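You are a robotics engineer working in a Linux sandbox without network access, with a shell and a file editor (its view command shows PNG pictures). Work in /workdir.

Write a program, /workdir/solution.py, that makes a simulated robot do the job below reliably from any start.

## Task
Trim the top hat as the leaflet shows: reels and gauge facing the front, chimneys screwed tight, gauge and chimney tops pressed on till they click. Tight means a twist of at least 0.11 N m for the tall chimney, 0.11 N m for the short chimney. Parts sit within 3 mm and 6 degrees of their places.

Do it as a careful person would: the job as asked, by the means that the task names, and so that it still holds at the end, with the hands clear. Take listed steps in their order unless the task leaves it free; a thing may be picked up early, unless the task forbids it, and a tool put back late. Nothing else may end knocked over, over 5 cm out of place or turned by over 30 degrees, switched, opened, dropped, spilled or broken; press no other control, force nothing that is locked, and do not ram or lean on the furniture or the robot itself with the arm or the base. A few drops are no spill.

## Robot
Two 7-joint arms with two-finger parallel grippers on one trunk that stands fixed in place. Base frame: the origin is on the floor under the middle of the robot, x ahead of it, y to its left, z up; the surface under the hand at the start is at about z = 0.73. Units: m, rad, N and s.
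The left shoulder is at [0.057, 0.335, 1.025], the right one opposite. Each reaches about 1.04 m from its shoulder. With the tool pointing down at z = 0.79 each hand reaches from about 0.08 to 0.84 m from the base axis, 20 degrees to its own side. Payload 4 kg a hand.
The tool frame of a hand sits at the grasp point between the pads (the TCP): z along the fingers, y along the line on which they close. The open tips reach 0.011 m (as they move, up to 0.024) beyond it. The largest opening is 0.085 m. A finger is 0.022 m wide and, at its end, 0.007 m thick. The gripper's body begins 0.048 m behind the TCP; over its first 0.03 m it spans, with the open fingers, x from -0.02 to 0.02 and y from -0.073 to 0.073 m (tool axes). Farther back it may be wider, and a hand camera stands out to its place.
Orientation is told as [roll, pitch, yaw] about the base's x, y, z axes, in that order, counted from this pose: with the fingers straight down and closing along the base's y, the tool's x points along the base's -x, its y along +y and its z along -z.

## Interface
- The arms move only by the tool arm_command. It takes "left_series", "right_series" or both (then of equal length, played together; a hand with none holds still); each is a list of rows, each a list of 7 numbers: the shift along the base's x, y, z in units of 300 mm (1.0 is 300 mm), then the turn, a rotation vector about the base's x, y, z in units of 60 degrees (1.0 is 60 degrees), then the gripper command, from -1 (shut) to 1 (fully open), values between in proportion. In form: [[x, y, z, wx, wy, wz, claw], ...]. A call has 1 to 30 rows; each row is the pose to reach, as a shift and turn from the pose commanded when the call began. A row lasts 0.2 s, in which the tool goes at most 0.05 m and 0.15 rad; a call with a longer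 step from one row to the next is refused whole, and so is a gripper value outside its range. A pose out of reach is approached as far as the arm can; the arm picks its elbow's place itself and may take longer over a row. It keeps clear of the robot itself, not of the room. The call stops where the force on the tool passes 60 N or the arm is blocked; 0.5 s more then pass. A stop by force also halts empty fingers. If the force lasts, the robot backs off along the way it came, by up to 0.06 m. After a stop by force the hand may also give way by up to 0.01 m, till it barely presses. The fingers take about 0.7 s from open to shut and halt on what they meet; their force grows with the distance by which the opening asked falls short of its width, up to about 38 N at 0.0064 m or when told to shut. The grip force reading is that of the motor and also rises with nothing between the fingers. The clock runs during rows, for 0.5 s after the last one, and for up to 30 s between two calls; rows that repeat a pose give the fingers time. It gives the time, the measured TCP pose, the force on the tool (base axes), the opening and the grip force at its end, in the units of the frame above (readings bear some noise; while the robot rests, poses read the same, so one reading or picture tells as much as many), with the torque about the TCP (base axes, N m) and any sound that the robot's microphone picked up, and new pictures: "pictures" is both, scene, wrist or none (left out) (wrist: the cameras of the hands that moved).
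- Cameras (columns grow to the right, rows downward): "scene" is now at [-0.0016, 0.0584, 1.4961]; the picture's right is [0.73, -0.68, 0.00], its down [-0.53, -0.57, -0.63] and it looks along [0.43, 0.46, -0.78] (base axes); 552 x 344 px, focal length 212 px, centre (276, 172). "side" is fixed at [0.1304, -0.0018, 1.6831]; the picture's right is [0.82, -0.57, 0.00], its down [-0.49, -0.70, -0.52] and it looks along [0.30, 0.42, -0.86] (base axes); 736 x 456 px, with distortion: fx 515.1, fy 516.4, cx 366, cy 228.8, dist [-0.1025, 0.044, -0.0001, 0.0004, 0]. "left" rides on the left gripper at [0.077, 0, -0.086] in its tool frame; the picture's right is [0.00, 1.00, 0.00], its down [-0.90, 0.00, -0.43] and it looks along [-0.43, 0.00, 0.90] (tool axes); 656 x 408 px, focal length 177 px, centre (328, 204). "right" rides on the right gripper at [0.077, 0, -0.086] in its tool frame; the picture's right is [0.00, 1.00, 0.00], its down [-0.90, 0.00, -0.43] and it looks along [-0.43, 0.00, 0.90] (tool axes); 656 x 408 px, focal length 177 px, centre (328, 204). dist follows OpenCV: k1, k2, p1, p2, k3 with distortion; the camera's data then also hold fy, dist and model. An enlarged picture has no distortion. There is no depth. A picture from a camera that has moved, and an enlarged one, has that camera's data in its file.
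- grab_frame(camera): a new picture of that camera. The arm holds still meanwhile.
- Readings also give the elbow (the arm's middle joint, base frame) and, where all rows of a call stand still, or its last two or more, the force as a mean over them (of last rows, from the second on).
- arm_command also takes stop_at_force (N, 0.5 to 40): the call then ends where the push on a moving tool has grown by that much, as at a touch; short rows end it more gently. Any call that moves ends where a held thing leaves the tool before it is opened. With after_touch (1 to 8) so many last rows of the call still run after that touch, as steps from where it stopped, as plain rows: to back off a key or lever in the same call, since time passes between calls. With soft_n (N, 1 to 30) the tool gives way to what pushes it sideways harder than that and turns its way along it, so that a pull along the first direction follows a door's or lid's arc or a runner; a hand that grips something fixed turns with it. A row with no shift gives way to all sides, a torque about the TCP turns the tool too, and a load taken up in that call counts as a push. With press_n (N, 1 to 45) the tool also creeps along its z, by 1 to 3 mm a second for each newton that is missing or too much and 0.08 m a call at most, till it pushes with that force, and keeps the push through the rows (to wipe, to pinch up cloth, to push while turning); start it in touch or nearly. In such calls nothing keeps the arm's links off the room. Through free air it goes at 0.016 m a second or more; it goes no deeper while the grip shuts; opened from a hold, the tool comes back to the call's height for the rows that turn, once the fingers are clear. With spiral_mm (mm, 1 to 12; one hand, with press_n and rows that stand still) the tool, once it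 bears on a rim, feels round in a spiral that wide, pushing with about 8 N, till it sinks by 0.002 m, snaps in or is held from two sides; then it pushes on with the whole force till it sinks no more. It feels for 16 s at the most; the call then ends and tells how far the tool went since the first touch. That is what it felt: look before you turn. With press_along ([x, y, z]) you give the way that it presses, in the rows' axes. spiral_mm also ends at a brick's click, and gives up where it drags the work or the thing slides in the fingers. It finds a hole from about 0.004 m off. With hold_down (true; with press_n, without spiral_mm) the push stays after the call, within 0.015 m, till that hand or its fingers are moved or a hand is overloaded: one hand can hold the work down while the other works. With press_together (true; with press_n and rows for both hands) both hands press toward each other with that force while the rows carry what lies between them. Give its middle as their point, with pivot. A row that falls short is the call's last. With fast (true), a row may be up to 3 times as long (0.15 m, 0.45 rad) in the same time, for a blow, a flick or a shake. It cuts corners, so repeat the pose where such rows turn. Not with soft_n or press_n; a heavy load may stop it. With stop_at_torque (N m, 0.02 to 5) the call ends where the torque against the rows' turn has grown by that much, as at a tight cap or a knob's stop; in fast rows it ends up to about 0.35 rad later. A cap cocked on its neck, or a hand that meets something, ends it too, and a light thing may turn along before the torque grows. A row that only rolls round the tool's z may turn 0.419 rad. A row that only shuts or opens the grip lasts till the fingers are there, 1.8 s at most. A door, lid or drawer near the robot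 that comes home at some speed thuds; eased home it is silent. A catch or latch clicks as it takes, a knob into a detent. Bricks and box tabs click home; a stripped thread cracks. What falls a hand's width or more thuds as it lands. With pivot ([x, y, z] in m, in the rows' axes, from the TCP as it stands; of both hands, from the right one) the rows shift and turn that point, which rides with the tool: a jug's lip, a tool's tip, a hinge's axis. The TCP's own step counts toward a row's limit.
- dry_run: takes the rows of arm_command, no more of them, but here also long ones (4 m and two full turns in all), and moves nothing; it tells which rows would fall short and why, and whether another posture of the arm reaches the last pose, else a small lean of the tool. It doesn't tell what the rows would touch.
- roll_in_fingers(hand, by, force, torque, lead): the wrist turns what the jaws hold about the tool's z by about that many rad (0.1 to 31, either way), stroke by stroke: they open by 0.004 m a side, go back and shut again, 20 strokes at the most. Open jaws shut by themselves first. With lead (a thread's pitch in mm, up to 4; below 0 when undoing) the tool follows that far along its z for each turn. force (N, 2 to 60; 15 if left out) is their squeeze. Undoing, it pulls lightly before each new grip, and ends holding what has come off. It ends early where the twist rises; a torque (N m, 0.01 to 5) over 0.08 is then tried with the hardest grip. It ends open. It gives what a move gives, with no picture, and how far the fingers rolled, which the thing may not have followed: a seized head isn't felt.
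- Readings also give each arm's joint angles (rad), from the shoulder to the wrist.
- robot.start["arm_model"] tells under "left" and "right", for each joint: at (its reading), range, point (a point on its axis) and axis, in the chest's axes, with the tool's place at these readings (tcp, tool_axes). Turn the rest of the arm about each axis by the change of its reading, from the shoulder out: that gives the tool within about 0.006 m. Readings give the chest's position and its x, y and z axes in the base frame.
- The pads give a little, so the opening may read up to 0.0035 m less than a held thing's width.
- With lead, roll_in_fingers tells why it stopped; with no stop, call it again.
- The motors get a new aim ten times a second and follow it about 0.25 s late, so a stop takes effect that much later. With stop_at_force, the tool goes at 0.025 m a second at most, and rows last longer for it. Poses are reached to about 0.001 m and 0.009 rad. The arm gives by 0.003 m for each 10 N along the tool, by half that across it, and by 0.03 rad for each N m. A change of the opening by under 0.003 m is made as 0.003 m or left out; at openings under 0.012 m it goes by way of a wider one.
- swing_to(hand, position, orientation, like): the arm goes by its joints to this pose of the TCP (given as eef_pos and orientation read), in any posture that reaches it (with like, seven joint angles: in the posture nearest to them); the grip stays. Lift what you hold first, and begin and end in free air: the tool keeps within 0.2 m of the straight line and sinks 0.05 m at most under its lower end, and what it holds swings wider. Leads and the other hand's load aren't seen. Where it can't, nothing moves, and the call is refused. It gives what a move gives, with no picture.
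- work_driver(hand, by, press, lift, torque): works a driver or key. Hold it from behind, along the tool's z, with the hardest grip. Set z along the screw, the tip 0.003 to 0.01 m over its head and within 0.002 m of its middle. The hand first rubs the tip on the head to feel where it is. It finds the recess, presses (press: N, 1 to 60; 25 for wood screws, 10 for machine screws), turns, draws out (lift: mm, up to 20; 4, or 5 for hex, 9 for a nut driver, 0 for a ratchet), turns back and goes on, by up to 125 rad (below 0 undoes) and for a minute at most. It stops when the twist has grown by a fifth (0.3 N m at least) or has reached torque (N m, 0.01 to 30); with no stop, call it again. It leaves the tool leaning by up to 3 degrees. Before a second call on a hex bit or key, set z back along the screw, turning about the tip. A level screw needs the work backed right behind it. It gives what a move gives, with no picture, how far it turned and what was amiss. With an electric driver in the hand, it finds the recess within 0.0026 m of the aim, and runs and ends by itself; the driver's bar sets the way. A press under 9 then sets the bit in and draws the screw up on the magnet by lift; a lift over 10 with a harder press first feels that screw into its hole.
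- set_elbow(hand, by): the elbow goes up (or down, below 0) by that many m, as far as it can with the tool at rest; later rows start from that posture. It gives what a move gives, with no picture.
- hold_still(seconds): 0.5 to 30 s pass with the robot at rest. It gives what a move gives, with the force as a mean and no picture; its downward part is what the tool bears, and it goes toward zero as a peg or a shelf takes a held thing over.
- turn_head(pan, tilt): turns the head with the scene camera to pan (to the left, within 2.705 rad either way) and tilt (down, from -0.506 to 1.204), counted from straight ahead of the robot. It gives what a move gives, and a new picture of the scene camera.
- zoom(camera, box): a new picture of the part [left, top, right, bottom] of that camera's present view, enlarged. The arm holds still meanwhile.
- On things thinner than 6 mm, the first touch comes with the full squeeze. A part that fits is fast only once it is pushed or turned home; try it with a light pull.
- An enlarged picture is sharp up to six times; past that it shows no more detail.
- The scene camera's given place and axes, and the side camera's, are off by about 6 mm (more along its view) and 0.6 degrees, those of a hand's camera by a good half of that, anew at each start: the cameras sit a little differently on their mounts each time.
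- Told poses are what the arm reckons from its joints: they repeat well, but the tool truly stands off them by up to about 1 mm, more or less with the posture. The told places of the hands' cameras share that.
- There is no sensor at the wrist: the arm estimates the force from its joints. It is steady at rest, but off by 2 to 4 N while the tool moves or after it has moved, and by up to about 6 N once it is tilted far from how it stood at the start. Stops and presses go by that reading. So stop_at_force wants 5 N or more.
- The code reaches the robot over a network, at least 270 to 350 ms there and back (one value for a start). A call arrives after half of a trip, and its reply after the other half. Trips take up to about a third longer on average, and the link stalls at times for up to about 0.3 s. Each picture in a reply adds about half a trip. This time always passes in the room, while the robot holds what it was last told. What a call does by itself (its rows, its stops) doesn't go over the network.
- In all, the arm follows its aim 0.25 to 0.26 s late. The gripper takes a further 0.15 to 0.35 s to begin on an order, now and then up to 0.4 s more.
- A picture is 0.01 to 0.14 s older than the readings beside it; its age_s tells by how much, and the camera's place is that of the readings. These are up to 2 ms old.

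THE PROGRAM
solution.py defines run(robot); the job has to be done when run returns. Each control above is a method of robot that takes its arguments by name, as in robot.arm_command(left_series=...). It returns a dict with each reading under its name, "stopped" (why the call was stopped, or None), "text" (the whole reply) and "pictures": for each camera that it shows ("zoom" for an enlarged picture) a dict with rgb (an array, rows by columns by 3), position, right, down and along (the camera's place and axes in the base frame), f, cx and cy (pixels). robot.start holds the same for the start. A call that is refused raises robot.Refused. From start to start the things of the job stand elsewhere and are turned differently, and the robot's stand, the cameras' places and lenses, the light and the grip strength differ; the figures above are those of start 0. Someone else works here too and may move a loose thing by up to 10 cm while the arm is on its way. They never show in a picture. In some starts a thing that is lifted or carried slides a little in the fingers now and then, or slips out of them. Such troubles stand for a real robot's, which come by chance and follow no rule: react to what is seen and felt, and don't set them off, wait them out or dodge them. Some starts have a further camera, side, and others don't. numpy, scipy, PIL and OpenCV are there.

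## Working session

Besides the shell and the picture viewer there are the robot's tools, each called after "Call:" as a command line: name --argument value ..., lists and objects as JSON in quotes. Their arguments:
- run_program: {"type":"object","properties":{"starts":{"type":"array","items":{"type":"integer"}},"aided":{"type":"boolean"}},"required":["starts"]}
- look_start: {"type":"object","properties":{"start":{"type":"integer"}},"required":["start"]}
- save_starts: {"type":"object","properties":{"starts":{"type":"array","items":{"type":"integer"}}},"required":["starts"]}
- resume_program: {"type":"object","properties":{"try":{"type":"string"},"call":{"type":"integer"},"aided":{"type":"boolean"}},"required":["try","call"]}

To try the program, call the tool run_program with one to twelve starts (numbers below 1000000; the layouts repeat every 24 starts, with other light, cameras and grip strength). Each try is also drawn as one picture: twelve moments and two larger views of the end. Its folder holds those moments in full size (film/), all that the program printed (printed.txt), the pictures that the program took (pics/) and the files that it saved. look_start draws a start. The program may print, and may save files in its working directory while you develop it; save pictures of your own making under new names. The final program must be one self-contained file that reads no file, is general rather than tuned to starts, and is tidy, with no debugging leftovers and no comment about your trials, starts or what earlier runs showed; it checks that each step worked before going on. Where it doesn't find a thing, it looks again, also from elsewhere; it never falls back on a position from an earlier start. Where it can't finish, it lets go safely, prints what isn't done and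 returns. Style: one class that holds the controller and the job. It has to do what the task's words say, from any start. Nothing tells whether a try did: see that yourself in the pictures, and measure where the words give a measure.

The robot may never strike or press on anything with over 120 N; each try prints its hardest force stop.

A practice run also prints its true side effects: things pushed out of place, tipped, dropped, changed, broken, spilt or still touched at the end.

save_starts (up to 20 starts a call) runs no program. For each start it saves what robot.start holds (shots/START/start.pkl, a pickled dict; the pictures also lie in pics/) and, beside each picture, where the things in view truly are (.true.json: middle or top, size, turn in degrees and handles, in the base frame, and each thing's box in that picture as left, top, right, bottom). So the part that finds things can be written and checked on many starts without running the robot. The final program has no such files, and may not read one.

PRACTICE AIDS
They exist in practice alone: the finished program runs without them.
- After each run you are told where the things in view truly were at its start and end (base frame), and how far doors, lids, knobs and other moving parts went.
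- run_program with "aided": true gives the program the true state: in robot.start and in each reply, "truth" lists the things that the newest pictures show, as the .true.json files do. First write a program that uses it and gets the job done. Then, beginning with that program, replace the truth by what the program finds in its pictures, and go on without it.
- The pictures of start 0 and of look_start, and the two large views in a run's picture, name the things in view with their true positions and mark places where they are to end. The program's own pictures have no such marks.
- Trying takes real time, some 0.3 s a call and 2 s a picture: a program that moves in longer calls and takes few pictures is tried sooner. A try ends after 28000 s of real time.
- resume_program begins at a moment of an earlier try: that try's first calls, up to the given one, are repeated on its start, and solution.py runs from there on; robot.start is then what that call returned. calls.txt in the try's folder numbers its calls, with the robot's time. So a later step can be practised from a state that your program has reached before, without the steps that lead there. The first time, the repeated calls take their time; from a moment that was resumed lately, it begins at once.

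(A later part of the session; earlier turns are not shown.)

```bash
cd /workdir; cat src/s1_geom.py src/s2_solid.py src/s3_kit.py
```

```text
"""Trims the top hat as its leaflet shows, with two arms and their hand cameras."""
import functools
import itertools
from types import SimpleNamespace as Record

import cv2
import numpy as np
from scipy.spatial.transform import Rotation

MM = 1e-3
DEG = np.pi / 180
X, Y, Z = np.eye(3)
FINGERS_DOWN = np.diag([-1.0, 1.0, -1.0, 1.0])


# ---------------------------------------------------------------- rigid motions (4 x 4 matrices)

def shift(*vector):
    pose = np.eye(4)
    pose[:3, 3] = np.ravel(vector)
    return pose


def turn(rotvec, about=(0, 0, 0)):
    pose = np.eye(4)
    pose[:3, :3] = Rotation.from_rotvec(rotvec).as_matrix()
    pose[:3, 3] = about - pose[:3, :3] @ about
    return pose


def inverse(pose):
    return np.linalg.inv(pose)


def apply(pose, points):
    return np.asarray(points) @ pose[:3, :3].T + pose[:3, 3]


def unit(vector):
    return vector / (np.linalg.norm(vector, axis=-1, keepdims=True) + 1e-12)


def wrap(angle):
    return (angle + np.pi) % (2 * np.pi) - np.pi


def heading(pose):
    return np.arctan2(pose[1, 0], pose[0, 0])


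def tilt(pose):
    return np.arccos(np.clip(pose[2, 2], -1, 1))


def flat_pose(x, y, z, yaw=0.0):
    return shift(x, y, z) @ turn(Z * yaw)


def difference(start, end):
    """Shift and rotation vector, in the base's axes, that lead from one pose to another."""
    return end[:3, 3] - start[:3, 3], Rotation.from_matrix(end[:3, :3] @ start[:3, :3].T).as_rotvec()


def nudge(pose, step):
    """The pose shifted by step[:3] and turned about its own origin by step[3:]."""
    return shift(step[:3]) @ turn(step[3:], pose[:3, 3]) @ pose


def between(start, end, share):
    return nudge(start, np.concatenate(difference(start, end)) * share)


def line(start, end):
    """Poses from start to end, at most 15 mm and 0.1 rad apart."""
    move, spin = difference(start, end)
    count = int(max(np.linalg.norm(move) / 0.015, np.linalg.norm(spin) / 0.1)) + 2
    return [between(start, end, share) for share in np.linspace(0, 1, count)]


def raised(pose, height):
    return shift(0, 0, height) @ pose


def backed(pose, length):
    """A tool pose drawn back along its fingers."""
    return pose @ shift(0, 0, -length)



# ---------------------------------------------------------------- solids (made in mm, kept in m)

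def at(x, y, z=0.0, yaw=0.0):
    return flat_pose(x * MM, y * MM, z * MM, yaw * DEG)


def polar(radius, angle, z=0.0):
    return at(0, 0, z, angle) @ at(radius, 0)


def rod(radius, z0, z1, stuff, top=None, bore=0.0, frame=np.eye(4), rims="both"):
    """A cylinder, cone or tube round the z axis of `frame`; `rims` names the ends that show an edge."""
    top = radius if top is None else top
    return Record(round=True, frame=frame, z=(z0 * MM, z1 * MM), r=(radius * MM, top * MM), bore=bore * MM,
                  stuff=stuff, rims=rims, middle=apply(frame, Z * (z0 + z1) / 2 * MM),
                  size=np.hypot(max(radius, top), (z1 - z0) / 2) * MM)


def sphere(radius, z, stuff):
    """A ball: it takes up the room of a cylinder and is seen as a disc that faces the eye."""
    return rod(radius, z - radius, z + radius, stuff, rims="ball")


def slab(points, z0, z1, stuff, frame=np.eye(4)):
    """A prism on the convex hull of the points."""
    corners = cv2.convexHull(np.float32(points))[:, 0].astype(float) * MM
    sides = unit(np.roll(corners, -1, 0) - corners)
    normals = np.column_stack([sides[:, 1], -sides[:, 0]])
    middle = corners.mean(0)
    return Record(round=False, frame=frame, z=(z0 * MM, z1 * MM), corners=corners, normals=normals,
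                  offsets=np.sum(normals * corners, 1), stuff=stuff, rims="both",
                  middle=apply(frame, [*middle, (z0 + z1) / 2 * MM]),
                  size=np.hypot(np.linalg.norm(corners - middle, axis=1).max(), (z1 - z0) / 2 * MM))


def box(xs, ys, zs, stuff=None, frame=np.eye(4)):
    return slab(list(itertools.product(xs, ys)), *zs, stuff, frame)


def placed(solids, pose):
    return [Record(**{**vars(s), "frame": pose @ s.frame, "middle": apply(pose, s.middle)}) for s in solids]


def local(solid, points):
    return (points - solid.frame[:3, 3]) @ solid.frame[:3, :3]


def distance(solid, points):
    """How far points are outside a solid; below zero inside it."""
    q = local(solid, points)
    (z0, z1), z = solid.z, q[..., 2]
    if solid.round:
        radial = np.hypot(q[..., 0], q[..., 1])
        wall = radial - np.interp(z, solid.z, solid.r)
        side = np.maximum(wall, solid.bore - radial) if solid.bore else wall
    else:
        side = np.max(q[..., :2] @ solid.normals.T - solid.offsets, -1)
    end = np.maximum(z0 - z, z - z1)
    return np.hypot(np.maximum(side, 0), np.maximum(end, 0)) + np.minimum(np.maximum(side, end), 0)


def clearance(points, solids, limit=20 * MM):
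    """The least distance from the points to the solids, or the limit if that is less."""
    low, high = points.min(0) - limit, points.max(0) + limit
    for solid in solids:
        if np.all((solid.middle + solid.size > low) & (solid.middle - solid.size < high)):
            near = points[np.sum((points - solid.middle) ** 2, 1) < (solid.size + max(limit, 0)) ** 2]
            if len(near):
                limit = min(limit, distance(solid, near).min())
    return limit


def facing(solid, eye):
    """The solid as the eye sees it."""
    if solid.rims != "ball":
        return solid
    way = unit(eye - solid.middle)
    frame = shift(solid.middle) @ turn(unit(np.cross(Z, way)) * np.arccos(way[2]))
    return rod(solid.r[0] / MM, 0, 1, solid.stuff, frame=frame, rims="foot")


def hidden(solids, points, eye, margin=0.15 * MM):
    """Which points have one of the solids between them and the eye."""
    result = np.zeros(len(points), bool)
    sight = unit(points - eye)
    for solid in solids:
        near = np.linalg.norm(np.cross(solid.middle - eye, sight), axis=1) < solid.size
        index = np.flatnonzero(near & ~result)
        if not len(index):
            continue
        solid = facing(solid, eye)
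        start = local(solid, points[index])
        ray = local(solid, eye) - start + 1e-12
        ends = (np.array([[solid.z[0] + margin], [solid.z[1] - margin]]) - start[:, 2]) / ray[:, 2]
        enter, leave = np.maximum(ends.min(0), 0), np.minimum(ends.max(0), 1)
        if solid.round:
            slope = (solid.r[1] - solid.r[0]) / (solid.z[1] - solid.z[0])
            wall, growth = solid.r[0] - margin + slope * (start[:, 2] - solid.z[0]), slope * ray[:, 2]
            square = np.sum(ray[:, :2] ** 2, 1) - growth ** 2 + 1e-15
            closest = (wall * growth - np.sum(start[:, :2] * ray[:, :2], 1)) / square
            t = np.array([enter, leave, np.clip(closest, enter, np.maximum(enter, leave))])
            radial = np.hypot(start[:, 0] + t * ray[:, 0], start[:, 1] + t * ray[:, 1])
            hit = np.any(radial < wall + t * growth, 0) & (radial.max(0) > solid.bore + margin * bool(solid.bore))
        else:
            rate = ray[:, :2] @ solid.normals.T
            t = (solid.offsets - margin - start[:, :2] @ solid.normals.T) / rate
            enter = np.maximum(enter, np.where(rate < 0, t, 0).max(1))
            leave = np.minimum(leave, np.where(rate > 0, t, 1).min(1))
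            hit = True
        result[index] = hit & (enter < leave)
    return result


def circle(radius, z, spacing):
    angle = np.linspace(0, 2 * np.pi, max(8, int(2 * np.pi * radius / spacing)), endpoint=False)
    c, s = np.cos(angle), np.sin(angle)
    return np.column_stack([radius * c, radius * s, z + 0 * c]), np.column_stack([-s, c, 0 * c])


def segment(start, end, spacing):
    count = int(np.linalg.norm(end - start) / spacing + 0.5)
    share = (np.arange(count)[:, None] + 0.5) / max(count, 1)
    return start + share * (end - start), np.tile(unit(end - start), (count, 1))


def outline(solid, eye, spacing):
    """Points on a solid's rims and on its silhouette from the eye, with the direction of the edge."""
    ends = {"both": (0, 1), "foot": (0,), "top": (1,), "none": ()}[solid.rims]
    lines = [(np.zeros((0, 3)), np.zeros((0, 3)))]
    if solid.round:
        for end in ends:
            lines += [circle(r, solid.z[end], spacing) for r in (solid.r[end], solid.bore) if r]
        e = local(solid, eye)
        slope = (solid.r[1] - solid.r[0]) / (solid.z[1] - solid.z[0])
        cosine = (solid.r[0] + slope * (e[2] - solid.z[0])) / (np.hypot(e[0], e[1]) + 1e-9)
        if abs(cosine) < 1:
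            for angle in np.arctan2(e[1], e[0]) + np.arccos(cosine) * np.array([1, -1]):
                a, b = (np.array([r * np.cos(angle), r * np.sin(angle), z]) for r, z in zip(solid.r, solid.z))
                lines.append(segment(a, b, spacing))
    else:
        for a, b in zip(solid.corners, np.roll(solid.corners, -1, 0)):
            lines += [segment(np.r_[a, solid.z[end]], np.r_[b, solid.z[end]], spacing) for end in ends]
    points, directions = (np.concatenate(column) for column in zip(*lines))
    return apply(solid.frame, points), directions @ solid.frame[:3, :3].T


def edges(solids, eye, spacing, screens=()):
    """The edges of the solids that the eye can see past the solids themselves and the screens."""
    lines = [outline(facing(solid, eye), eye, spacing) for solid in solids if solid.stuff]
    points, directions = (np.concatenate(column) for column in zip(*lines))
    shown = ~hidden([*solids, *screens], points, eye)
    return points[shown], directions[shown]


def surface(solid, spacing):
    """Points spread over a solid's side and ends."""
    levels = np.linspace(*solid.z, max(2, int(np.ceil((solid.z[1] - solid.z[0]) / spacing)) + 1))
    if solid.round:
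        rings = [(np.interp(z, solid.z, solid.r), z) for z in levels]
        rings += [(r, z) for z, wall in zip(solid.z, solid.r)
                  for r in np.arange(wall - spacing, solid.bore, -spacing)]
        points = np.concatenate([circle(r, z, spacing)[0] for r, z in rings])
    else:
        corners = solid.corners
        rim = np.concatenate([np.linspace(a, b, int(np.ceil(np.linalg.norm(b - a) / spacing)), endpoint=False)
                              for a, b in zip(corners, np.roll(corners, -1, 0))])
        axes = [np.arange(low + spacing / 2, high, spacing) for low, high in zip(corners.min(0), corners.max(0))]
        face = np.stack(np.meshgrid(*axes), -1).reshape(-1, 2)
        face = face[np.max(face @ solid.normals.T - solid.offsets, 1) < 0]
        layers = [(rim, z) for z in levels] + [(face, z) for z in solid.z]
        points = np.concatenate([np.column_stack([flat, np.full(len(flat), z)]) for flat, z in layers])
    return apply(solid.frame, points)


def skin(solids, spacing):
    return np.concatenate([surface(solid, spacing) for solid in solids])


# ---------------------------------------------------------------- the kit (mm and degrees)

TABLE, BOARD_TOP = 0.730, 0.739
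UPRIGHT = turn(X * 90 * DEG)
PEGS = [polar(114, angle) for angle in (-142, -116, -90, -64, -38)]
TUBES = [polar(102, angle) for angle in (38, 142)]
STUDS = [at(34, 15.7), at(-34, 15.7)]
BOSS = at(0, -22)
PAD_SPOTS = [(0, 4, 0.0), (0, 8, 0.05), (0, 12, 0.15), (0, 16, 0.4), (0, 19, 0.8), (6, 20, 1.5), (-6, 20, 1.5)]
PAD_EDGES = [(5.5, 16.5, 0.0), (-5.5, 16.5, 0.0)]


def handle(frame, width, pitches, azimuths=(0,), cost=0.0, spots=PAD_SPOTS):
    """Ways to pinch a part across `width`: (tool pose in the part's frame, width, cost) for each."""
    return [(frame @ at(0, 0, 0, azimuth) @ turn(Y * pitch * DEG) @ at(0, 0, 0, flip) @ FINGERS_DOWN
             @ at(-across, 0, -deep), width * MM, cost + extra)
            for azimuth, pitch, flip, (across, deep, extra) in itertools.product(azimuths, pitches, (0, 180), spots)]


def shape(solids, holds=(), fold=1, rests=((0, 0),), mark=(0, 0, 0), holder=None, drags=()):
    """A kind of thing.

    fold: how many turns about its axis look alike; rests: (tilt, roll) of the ways it lies on a table;
    mark: its most striking spot; holder: the stand in which it is kept upright;
    drags: further holds that are too weak to lift it by.
    """
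    lifts, holds = np.arange(len(holds) + len(drags)) < len(holds), [*holds, *drags]
    points = skin(solids, 6 * MM) if max(solid.size for solid in solids) < 0.12 else np.zeros((1, 3))
    twins = np.array([at(0, 0, 0, 360 * k / fold) for k in range(fold)])
    lying = [turn(Y * tipped * DEG) @ turn(Z * roll * DEG) @ at(*-np.array(mark)) for tipped, roll in rests]
    return Record(solids=solids, points=points, fold=fold, twins=twins, holder=holder, mark=np.array(mark) * MM,
                  rests=[raised(rest, -apply(rest, points)[:, 2].min()) for rest in lying],
                  grasps=np.array([twins @ hold[0] for hold in holds]), lifts=lifts,
                  widths=np.array([hold[1] for hold in holds]), costs=np.array([hold[2] for hold in holds]))


def chimney(height):
    flange = height - 12.2
    solids = [rod(13.75, 0, 16.7, "brass"), rod(10.75, 16.7, flange, "copper", rims="none"),
              rod(13, flange, flange + 3, "copper"), rod(4.8, flange + 3, height, "copper")]
    holds = handle(at(0, 0, 11), 27.5, ANY_PITCH) + handle(at(0, 0, flange), 26, ANY_PITCH, cost=1.0)
    return shape(solids, holds, 24, [(0, 0), (90.8, 0)], (0, 0, height * 0.4))


ANY_PITCH, STEEP, FLATTER, ANY_SIDE = range(0, 136, 15), range(0, 51, 10), range(0, 61, 10), range(0, 360, 15)
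TAB = [(-21, -9.5), (-21, 9.5)] + [9.5 * polar(1, angle)[:2, 0] for angle in range(-90, 91, 30)]
BLADE = [(side * half, z) for side in (-1, 1)
         for half, z in ((2, 43), (9, 53), (13, 72), (12.5, 90), (8.5, 108), (0, 122))]

BOARD = shape([box((-430, 430), (-165, 165), (-9, 0), "wood"), box((-900, 900), (-200, 700), (-60, -9))])
CARD = shape([box((-210, 210), (0, 305), (-1.5, 0), "paper", at(0, 0, 1) @ turn(X * 60 * DEG)),
              box((-210, 210), (0, 193), (0, 2), "paper")])
HAT = shape([rod(140, 0, 4, None), rod(89.5, 4, 90, "felt", top=85, rims="top"), rod(82, 90, 91.5, None),
             *(rod(4, 91.5, 109.2, "brass", frame=stud, rims="none") for stud in STUDS),
             *(rod(4, 109.2, 110, "brass", top=3.2, frame=stud, rims="top") for stud in STUDS)])
BAND = shape([rod(93, 0, 34, "leather", bore=90), *(rod(2.7, 2.5, 28, "brass", frame=peg) for peg in PEGS),
              *(slab(TAB, 0, 2.5, "brass", peg) for peg in PEGS),
              *(rod(7.3, 0, 34, "brass", bore=5.4, frame=tube) for tube in TUBES)],
             [hold for angle in (-129, -103, -77, -51) for pitch in (15, 20, 25, 30, 40, 50, 58) for hold in
              handle(polar(111, angle, 15), 56.7, [pitch], spots=[(0, 8.2 + pitch / 8.5, 0.3 * (pitch < 20))])],
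             drags=[hold for angle in range(-165, 180, 15) for hold in
                    handle(polar(91.5, angle, 26) @ at(0, 0, 0, 90), 3, FLATTER, (0, 180), 1.0, PAD_EDGES)]
             + [hold for tube in TUBES for hold in
                handle(raised(tube, 22 * MM), 14.6, FLATTER[2:], (-10, 0, 10), 1.5, PAD_EDGES)])
PLATE = shape([box((-52, 52), (-38, 38), (0, 4), "brass"), rod(10, 4, 19, "brass", bore=5.5, frame=BOSS),
               *(rod(5, 4, 4.1, "hole", frame=at(x, 20), rims="top") for x in (-34, 34))],
              handle(raised(BOSS, 14 * MM), 20, STEEP, ANY_SIDE, spots=PAD_SPOTS[3:]), mark=(0, -22, 12))
REEL = shape([rod(13.9, 0, 2, "wood", bore=3.3), rod(13.2, 2, 34, "thread", rims="none"),
              rod(13.9, 34, 36, "wood", bore=3.3)],
             handle(at(0, 0, 18), 27.5, ANY_PITCH), 24, [(0, 0), (90, 0)], (0, 0, 18))
SHORT, TALL = chimney(46), chimney(68)
CONE = shape([rod(9, 0, 12.5, "brass"), rod(17, 12.5, 13.8, "brass"), rod(17, 13.8, 24, "brass", top=1.5, rims="none")],
             handle(at(0, 0, 13), 34, range(0, 166, 15)), 24, [(0, 0), (57, 0), (144, 0)], (0, 0, 12))
BALL = shape([rod(9, 0, 10, "steel"), sphere(11, 15.5, "steel")],
             handle(at(0, 0, 15), 22, ANY_PITCH), 24, [(0, 0), (85, 0)], (0, 0, 13))
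DIAL = at(0, 0, 41) @ UPRIGHT
LOW_HOLDER, HIGH_HOLDER = (shape([rod(11, 0, height, "wood", bore=4.5)], fold=24) for height in (12, 22))
GAUGE = shape([rod(4, 0, 16, "brass"), rod(6.5, 16, 23, "brass"), rod(18.5, -6.5, 6.8, "brass", frame=DIAL),
               rod(16.5, 6.8, 6.9, "face", frame=DIAL, rims="top")],
              handle(at(0, 0, 41), 14, range(0, 61, 10), (0, 180)) + handle(at(0, 0, 41), 38, ANY_PITCH, (90, 270), 0.5),
              rests=[(90, 90), (90, -90)], mark=(0, 0, 38), holder=LOW_HOLDER)
FEATHER = shape([rod(3.8, 0, 28, "brass"), rod(7, 28, 39, "brass"), rod(7, 39, 43, "brass", top=2, rims="none"),
                 slab(BLADE, -1.2, 1.2, "copper", UPRIGHT)],
                handle(at(0, 0, 103), 2.4, range(0, 61, 10), spots=PAD_SPOTS[:4])
                + handle(at(0, 0, 33.5), 14, (45, 60, 75, 90), (90,), 2.0),
                2, [(90, 90)], (0, 0, 34), HIGH_HOLDER)


def seat(kind, carrier, pose, entry, joint=None):
    """A part's place on its carrier, how far it slides on (mm) and how it is made fast."""
    return Record(shape=kind, carrier=carrier, pose=pose, entry=entry * MM, joint=joint)


COLOURS = ("red", "yellow", "green", "blue", "purple")
LEAFLET = {
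    "band": seat(BAND, "hat", at(0, 0, 4), 88),
    **{colour + " reel": seat(REEL, "band", raised(peg, 2.5 * MM), 25.5) for colour, peg in zip(COLOURS, PEGS)},
    "plate": seat(PLATE, "hat", at(0, -4.3, 91.5), 18.5),
    "short chimney": seat(SHORT, "hat", raised(STUDS[0], 95.5 * MM), 14.5, "screw"),
    "tall chimney": seat(TALL, "hat", raised(STUDS[1], 95.5 * MM), 14.5, "screw"),
    "cone": seat(CONE, "tall chimney", at(0, 0, 58.5), 9.5, "click"),
    "ball": seat(BALL, "short chimney", at(0, 0, 36.5), 9.5, "click"),
    "gauge": seat(GAUGE, "plate", raised(BOSS, 4 * MM), 15, "click"),
    "right feather": seat(FEATHER, "band", TUBES[0] @ at(0, 0, 6, 90), 28),
    "left feather": seat(FEATHER, "band", TUBES[1] @ at(0, 0, 6, 90), 28),
}
KIT = {**{name: place.shape for name, place in LEAFLET.items()},
       "gauge holder": LOW_HOLDER, "first feather holder": HIGH_HOLDER, "second feather holder": HIGH_HOLDER}
```

```bash
cd /workdir; cat src/s4_motion.py src/s5_see.py
```

```text
# ---------------------------------------------------------------- arm and hand

UPPER_ARM, FOREARM, WRIST = 0.4208, 0.3143, 0.3095
SHORTEST, LONGEST, SWIVEL = 0.26, 0.727, 45 * DEG
SHOULDERS = {"left": np.array([0.06, 0.33, 1.025]), "right": np.array([0.06, -0.33, 1.025])}
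SIDES = {"left": 1, "right": -1}
PARKED = [-1.95, 0.5, -1.95, 1.73, 0.45, 1.62, 0.0]
CAMERA = shift(0.077, 0, -0.086) @ turn(Y * -25.5 * DEG) @ turn(Z * 90 * DEG)
HAND_BODY = [box((-30, 30), (-42, 42), (-100, -80)), box((-56, -30), (-17, 17), (-117, -81)),
             rod(45, -380, -100, None), box((30, 97), (-21, 21), (-120, -80)), box((30, 85), (-45, 45), (-200, -145))]


@functools.cache
def hand_solids(width):
    """Fingers and palm in the tool's frame, at an opening in whole mm."""
    half, tip = width / 2, np.interp(width, (28, 50, 76, 85), (24, 21.4, 14.5, 11))
    out, back = (np.interp(width, (0, 27, 85), values) for values in ((63, 67, 71), (-62, -70, -88)))
    sideways = turn(unit(X + Y + Z) * 120 * DEG)
    finger = [box((-11, 11), (half, half + 7), (tip - 37.5, tip)),
              box((-7.5, 7.5), (half + 7, half + 13), (tip - 38, tip - 6)),
              slab([(half + 2, tip - 38), (half + 28, tip - 38), (half + 31, tip - 48), (out, back + 5),
                    (out - 6, back - 10), (30, -95), (12, -70)], -14, 14, None, sideways),
              slab([(half + 8, tip - 45), (half + 20, tip - 45), (20, -85), (8, -75)], -19.5, 19.5, None, sideways)]
    return [*finger, *placed(finger, at(0, 0, 0, 180)), box((-20, 20), (-25, 25), (-80, -48))]


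@functools.cache
def hand_points(width, spacing):
    solids = hand_solids(width)
    return np.concatenate([skin(solids[0:2] + solids[4:6], spacing), skin(solids[2:4] + solids[6:], 2 * spacing),
                           skin(HAND_BODY, 0.022)])


@functools.cache
def hand_corners(width):
    return np.concatenate([apply(s.frame, [(*corner, z) for corner in s.corners for z in s.z])
                           for s in hand_solids(width) + HAND_BODY if not s.round])


def elbow_circle(hand, poses):
    """The wrist, and the middle and the upward and outward radii of the circle on which the elbow can lie."""
    wrist = poses[..., :3, 3] - WRIST * poses[..., :3, 2] - SHOULDERS[hand]
    stretch = np.linalg.norm(wrist, axis=-1, keepdims=True)
    out = wrist / stretch
    along = np.minimum((UPPER_ARM ** 2 + stretch ** 2 - FOREARM ** 2) / (2 * stretch), UPPER_ARM)
    up = unit(Z - out * out[..., 2:]) * np.sqrt(UPPER_ARM ** 2 - along ** 2)
    return wrist, out * along, up, np.cross(up, out) * SIDES[hand]


def arm_state(hand, poses):
    """Stretch (shoulder to wrist), wrist bend and spin of the hand for tool poses, with the elbow swung out."""
    axis, side = poses[..., :3, 2], poses[..., :3, 0]
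    wrist, middle, up, aside = elbow_circle(hand, poses)
    forearm = unit(wrist - middle - up * np.cos(SWIVEL) - aside * np.sin(SWIVEL))
    cosine = np.sum(forearm * axis, -1)
    outward = unit(forearm - axis * cosine[..., None])
    spin = np.arctan2(np.sum(np.cross(outward, side) * axis, -1), np.sum(outward * side, -1))
    return np.linalg.norm(wrist, axis=-1), np.arccos(np.clip(cosine, -1, 1)), spin


def strain(hand, poses):
    """How awkward tool poses are for the arm; infinite where it can't take them."""
    stretch, bend, spin = arm_state(hand, poses)
    lean = np.arccos(np.clip(-poses[..., 2, 2], -1, 1))
    wrist = poses[..., :3, 3] - WRIST * poses[..., :3, 2]
    able = ((stretch < LONGEST) & (stretch > SHORTEST) & (bend > 0.45) & (bend < 1.95) & (abs(spin) < 2.55)
            & (lean < 63 * DEG) & (np.hypot(wrist[..., 0], wrist[..., 1]) > 0.2) & (wrist[..., 0] > 0.08))
    cost = ((lean / 45 / DEG) ** 2 + (np.maximum(stretch - 0.69, 0) / 0.04) ** 2
            + (np.maximum(0.32 - stretch, 0) / 0.06) ** 2 + (spin / 3) ** 4 + 2 * np.maximum(-poses[..., 2, 0], 0))
    return np.where(able, cost, np.inf)


def within_reach(hand, pose):
    """The pose, shifted level toward or away from the shoulder as far as the arm needs."""
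    wrist = pose[:3, 3] - WRIST * pose[:3, 2] - SHOULDERS[hand]
    level = wrist * (1, 1, 0)
    length = np.clip(np.linalg.norm(wrist), SHORTEST + MM, LONGEST - MM)
    return shift(unit(level) * np.sqrt(max(length ** 2 - wrist[2] ** 2, 0)) - level) @ pose


def with_spin(hand, pose, spin):
    return pose @ turn(Z * (spin - arm_state(hand, pose)[2]))


def arc(hand, start, end, spin):
    """Poses from start to end on which wrist, tool axis and spin all change evenly."""
    wrists = [pose[:3, 3] - WRIST * pose[:3, 2] for pose in (start, end)]
    normal = np.cross(start[:3, 2], end[:3, 2])
    swing = unit(normal) * np.arctan2(np.linalg.norm(normal), start[:3, 2] @ end[:3, 2])
    last_spin = arm_state(hand, end)[2]
    extent = np.linalg.norm(wrists[1] - wrists[0]) + WRIST * np.linalg.norm(swing)
    poses = []
    for share in np.linspace(0, 1, int(max(extent / 0.02, abs(last_spin - spin) / 0.2)) + 2):
        pose = turn(swing * share) @ start
        pose[:3, 3] = wrists[0] + (wrists[1] - wrists[0]) * share + WRIST * pose[:3, 2]
        poses.append(with_spin(hand, within_reach(hand, pose), spin + (last_spin - spin) * share))
    return poses


def paced(poses, speed, rate):
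    """Poses 0.2 s apart along a path, at most at that speed and turning rate, easing in and out."""
    steps = [difference(a, b) for a, b in zip(poses, poses[1:])]
    cost = np.cumsum([0] + [max(np.linalg.norm(d) / speed, np.linalg.norm(w) / rate, 1e-9) / 0.2
                            for d, w in steps])
    count = int(np.ceil(cost[-1] + 1)) if cost[-1] > 0.5 else 1
    weights = np.ones(count)
    weights[[0, -1]] = 0.5
    rows = []
    for mark in np.cumsum(weights) / weights.sum() * cost[-1]:
        i = min(np.searchsorted(cost, mark), len(cost) - 1)
        rows.append(between(poses[i - 1], poses[i], (mark - cost[i - 1]) / (cost[i] - cost[i - 1])))
    return rows


def leaning(lean, azimuth, yaw):
    """A tool orientation whose wrist leans toward the azimuth."""
    return turn(lean * np.array([-np.sin(azimuth), np.cos(azimuth), 0])) @ turn(Z * yaw) @ FINGERS_DOWN


ATTITUDES = np.array([leaning(lean * DEG, azimuth * DEG, yaw * DEG) for lean in range(0, 61, 10)
                      for azimuth in (range(0, 360, 20) if lean else [0]) for yaw in range(0, 360, 20)])


# ---------------------------------------------------------------- pictures

def camera_pose(picture):
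    pose = shift(picture["position"])
    pose[:3, :3] = Rotation.from_matrix(np.column_stack([picture[k] for k in ("right", "down", "along")])).as_matrix()
    return pose


def make_view(picture, camera, screens=()):
    """A picture with its camera's pose, the solids in front of the scene and the fields that searches read."""
    rgb = picture["rgb"]
    smooth = cv2.GaussianBlur(np.log(rgb.astype(np.float32) + 30), (0, 0), 0.9)
    gx, gy = (cv2.Sobel(smooth, cv2.CV_32F, *order, scale=1 / 8) for order in ((1, 0), (0, 1)))
    xx, yy, xy = (np.sum(product, 2) for product in (gx * gx, gy * gy, gx * gy))
    noise = max(float(np.percentile(xx + yy, 40)), 2e-5)
    gradient = np.dstack([xx - yy, 2 * xy, xx + yy])
    return Record(rgb=rgb, camera=camera, f=picture["f"], centre=np.array([picture["cx"], picture["cy"]]) - 0.5,
                  size=np.array(rgb.shape[1::-1]), screens=screens, gradient=gradient, noise=noise, smaller={},
                  grain=gradient[..., :2] / (gradient[..., 2:] + 12 * noise))


def reduced(view, point, pixel):
    """The view, made smaller till a pixel covers about that length at the point."""
    factor = round(2 * pixel * view.f / np.linalg.norm(point - view.camera[:3, 3])) / 2
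    if factor <= 1:
        return view
    if factor not in view.smaller:
        cx, cy = (view.centre + 0.5) / factor
        rgb = cv2.resize(view.rgb, None, fx=1 / factor, fy=1 / factor, interpolation=cv2.INTER_AREA)
        view.smaller[factor] = make_view(dict(rgb=rgb, f=view.f / factor, cx=cx, cy=cy), None)
    return Record(**{**vars(view.smaller[factor]), "camera": view.camera, "screens": view.screens})


def project(view, points, camera=None):
    camera = view.camera if camera is None else camera
    q = (points - camera[:3, 3]) @ camera[:3, :3]
    return view.centre + view.f * q[..., :2] / np.maximum(q[..., 2:], 1e-3)


def inside(view, pixels, border=3):
    return np.all((pixels > border) & (pixels < view.size - 1 - border), -1)


def in_sight(view, points, screens, margin=0.15 * MM):
    return inside(view, project(view, points)) & ~hidden([*screens, *view.screens], points, view.camera[:3, 3], margin)


def sample(field, pixels):
    grid = pixels.astype(np.float32).reshape(-1, pixels.shape[-2], 2)
    return cv2.remap(field, grid, None, cv2.INTER_LINEAR).reshape(*pixels.shape[:-1], -1)


def seen_edges(view, solids, pose, pitch, screens=()):
    """Visible edge points about `pitch` pixels apart, their pixels and the edges' normals there."""
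    eye, solids = view.camera[:3, 3], placed(solids, pose)
    spacing = pitch * np.linalg.norm(solids[-1].middle - eye) / view.f
    points, directions = edges(solids, eye, spacing, [*view.screens, *screens])
    pixels = project(view, points)
    tangent = unit(project(view, points + directions * 1e-4) - pixels)
    return points, pixels, tangent[:, ::-1] * (1, -1)


def doubled(normals):
    return np.column_stack([normals[:, 0] ** 2 - normals[:, 1] ** 2, 2 * normals[:, 0] * normals[:, 1]])


def match_edges(view, pixels, normals, reach):
    """For each edge point the offset along its normal of the picture's likeliest edge, and its quality."""
    steps = np.arange(-int(2 * reach) - 2, int(2 * reach) + 3)
    g = sample(view.gradient, pixels[:, None] + steps[:, None] * normals[:, None])
    aligned = np.sum(g[..., :2] * doubled(normals)[:, None], -1)
    strength = np.sqrt(np.maximum(aligned + g[..., 2], 0))
    before, here, after = strength[:, :-2], strength[:, 1:-1], strength[:, 2:]
    quality = np.maximum(aligned / (g[..., 2] + 12 * view.noise), 0)[:, 1:-1] ** 2
    quality *= (here >= before) & (here > after)
    best = np.argmax(quality * here ** 0.3 * np.exp(-0.5 * (steps[1:-1] / reach) ** 2), 1)
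    rows = np.arange(len(best))
    a, b, c = before[rows, best], here[rows, best], after[rows, best]
    return steps[1:-1][best] + np.clip(0.5 * (a - c) / (a - 2 * b + c - 1e-12), -0.5, 0.5), quality[rows, best]


def fit_edges(views, solids, model, spread, screens=(), reaches=(6, 4, 2.5, 1.5, 1.5)):
    """Finds the parameters with which the solids' edges lie on the pictures' edges.

    model(parameters) gives the solids' pose and each view's camera; `spread` is how far each
    parameter is likely to be from zero. Returns the parameters and the share of edges that fit.
    """
    spread, x = np.array(spread), np.zeros(len(spread))
    share = 0.0
    for reach in reaches:
        pose, cameras = model(x * spread)
        matches = []
        for view, camera in zip(views, cameras):
            view = Record(**{**vars(view), "camera": camera})
            points, pixels, normals = seen_edges(view, solids, pose, 4, screens)
            keep = inside(view, pixels, 2 * reach + 3)
            if keep.sum() < 12:
                return x * spread, 0.0
            offset, quality = match_edges(view, pixels[keep], normals[keep], reach)
            goal = pixels[keep] + offset[:, None] * normals[keep]
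            matches.append((apply(inverse(pose), points[keep]), goal, normals[keep], quality))
        quality = np.concatenate([match[3] for match in matches])

        def misfit(x):
            pose, cameras = model(x * spread)
            return np.concatenate([np.sum((project(view, apply(pose, points), camera) - goal) * normals, 1)
                                   for view, camera, (points, goal, normals, _) in zip(views, cameras, matches)])

        error = misfit(x)
        slope = np.column_stack([(misfit(x + 1e-3 * e) - error) * 1e3 for e in np.eye(len(x))])
        step = np.zeros(len(x))
        for _ in range(6):
            weight = 0.15 * quality / (1 + ((error + slope @ step) / (0.6 * reach)) ** 2) ** 2
            step = -np.linalg.solve(slope.T @ (slope * weight[:, None]) + np.eye(len(x)),
                                    slope.T @ (weight * error) + x)
        x = x + step
        share = np.mean(np.sqrt(quality) * np.exp(-0.5 * (misfit(x) / 1.3) ** 2))
    return x * spread, share


def fit_pose(views, solids, pose, spread, screens=(), **options):
    """Refines a pose; `spread` is the doubt about its shift and its turn. Views may disagree by a little."""
    views = [reduced(view, apply(pose, solids[-1].middle), 0.45 * MM) for view in views]

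    def model(x):
        slips = np.reshape(x[6:], (-1, 2)) if len(views) > 1 else [(0, 0)]
        return nudge(pose, x[:6]), [view.camera @ shift(*slip, 0) for view, slip in zip(views, slips)]

    step, share = fit_edges(views, solids, model, [*spread, *[0.6 * MM] * (2 * len(views) * (len(views) > 1))],
                            screens, **options)
    return nudge(pose, step[:6]), share


def grid(radius, step, axis=Z):
    """Offsets that fill a square across the axis."""
    marks = np.arange(-int(radius / step), int(radius / step) + 1) * step
    return np.stack(np.meshgrid(marks, marks), -1).reshape(-1, 2) @ np.eye(3)[axis == 0]


def search(views, solids, poses, offsets, step, screens=()):
    """How well the pictures' grain runs along the solids' edges, for each pose shifted by each offset."""
    total, count = np.zeros((2, len(poses), len(offsets)))
    for view in views:
        view = reduced(view, apply(poses[0], solids[-1].middle), step / 1.7)
        moves = np.float32(offsets @ view.camera[:3, :3])[:, None]
        for k, pose in enumerate(poses):
            points, _, normals = seen_edges(view, solids, pose, 3, screens)
            if len(points):
                q = np.float32(apply(inverse(view.camera), points)) + moves
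                pixels = q[..., :2] * (view.f / np.maximum(q[..., 2:], 1e-3)) + np.float32(view.centre)
                total[k] += sample(view.grain, pixels).reshape(len(offsets), -1) @ np.float32(doubled(normals)).ravel()
                count[k] += inside(view, pixels, 0).sum(1)
    return total / (count + 0.25 * count.max() + 10)


def turned(pose, point, swing, solids, step, axis=Z):
    """The pose turned about a point by up to `swing` either way, in turns that move the solids by a step."""
    arm = max(np.linalg.norm(np.cross(apply(pose, s.middle) - point, axis)) + 0.7 * s.size for s in solids)
    count = int(swing * arm / (1.5 * step) + 0.5)
    return [turn(axis * swing * k / max(count, 1), point) @ pose for k in range(-count, count + 1)]


def track(views, solids, poses, radius, step, spread, screens=(), axis=Z):
    """Searches round the poses, then fits; returns the best pose and the share of edges that fit."""
    offsets = grid(radius, step, axis)
    scores = search(views, solids, poses, offsets, step, screens) - 0.03 * np.linalg.norm(offsets, axis=1) / radius
    which, where = np.unravel_index(np.argmax(scores), scores.shape)
    return fit_pose(views, solids, shift(offsets[where]) @ poses[which], spread, screens)


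def imprint(view, kind, pose):
    """Points on a part at which a picture shows clear edges, and the grain at each."""
    solids = placed(kind.solids, pose)
    view = reduced(view, apply(pose, kind.mark), 0.5 * MM)
    points = skin(solids, (1.2 if kind is BAND else 0.6) * MM)
    points = points[in_sight(view, points, solids) & ~hidden(view.screens, points, view.camera[:3, 3], -1.5 * MM)]
    pixels = project(view, points)
    _, once = np.unique(np.round(pixels), axis=0, return_index=True)
    grain = sample(view.grain, pixels[once, None])[:, 0]
    best = np.argsort(-np.linalg.norm(grain, axis=1))[:min(500, len(once) // 2)]
    return Record(points=apply(inverse(pose), points[once][best]), grain=grain[best])


def follow(view, kind, marks, known, pivot):
    """The pose to which a held part has slid or swivelled between the pads, by where its imprint fits."""
    view = reduced(view, apply(known, kind.mark), 0.5 * MM)

    def fits(pose, offsets):
        pixels = project(view, apply(pose, marks.points) + offsets[:, None])
        return sample(view.grain, pixels).reshape(len(offsets), -1) @ marks.grain.ravel() / np.sum(marks.grain ** 2)

    pose, still = known, np.zeros((1, 3))
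    for radius, step, swing in ((14 * MM, 0.7 * MM, (6 if kind is BAND else 25) * DEG), (MM, 0.2 * MM, 1.5 * DEG)):
        offsets, options = grid(radius, step, Y), turned(pose, pivot, swing, kind.solids, step, Y)
        merit = np.array([fits(option, offsets) - 0.2 * np.linalg.norm(difference(pose, option)[1]) for option in options])
        which, where = np.unravel_index(np.argmax(merit - 8 * np.linalg.norm(offsets, axis=1)), merit.shape)
        pose = shift(offsets[where]) @ options[which]
    return pose if fits(pose, still) > max(fits(known, still) + 0.08, 0.25) else known
```

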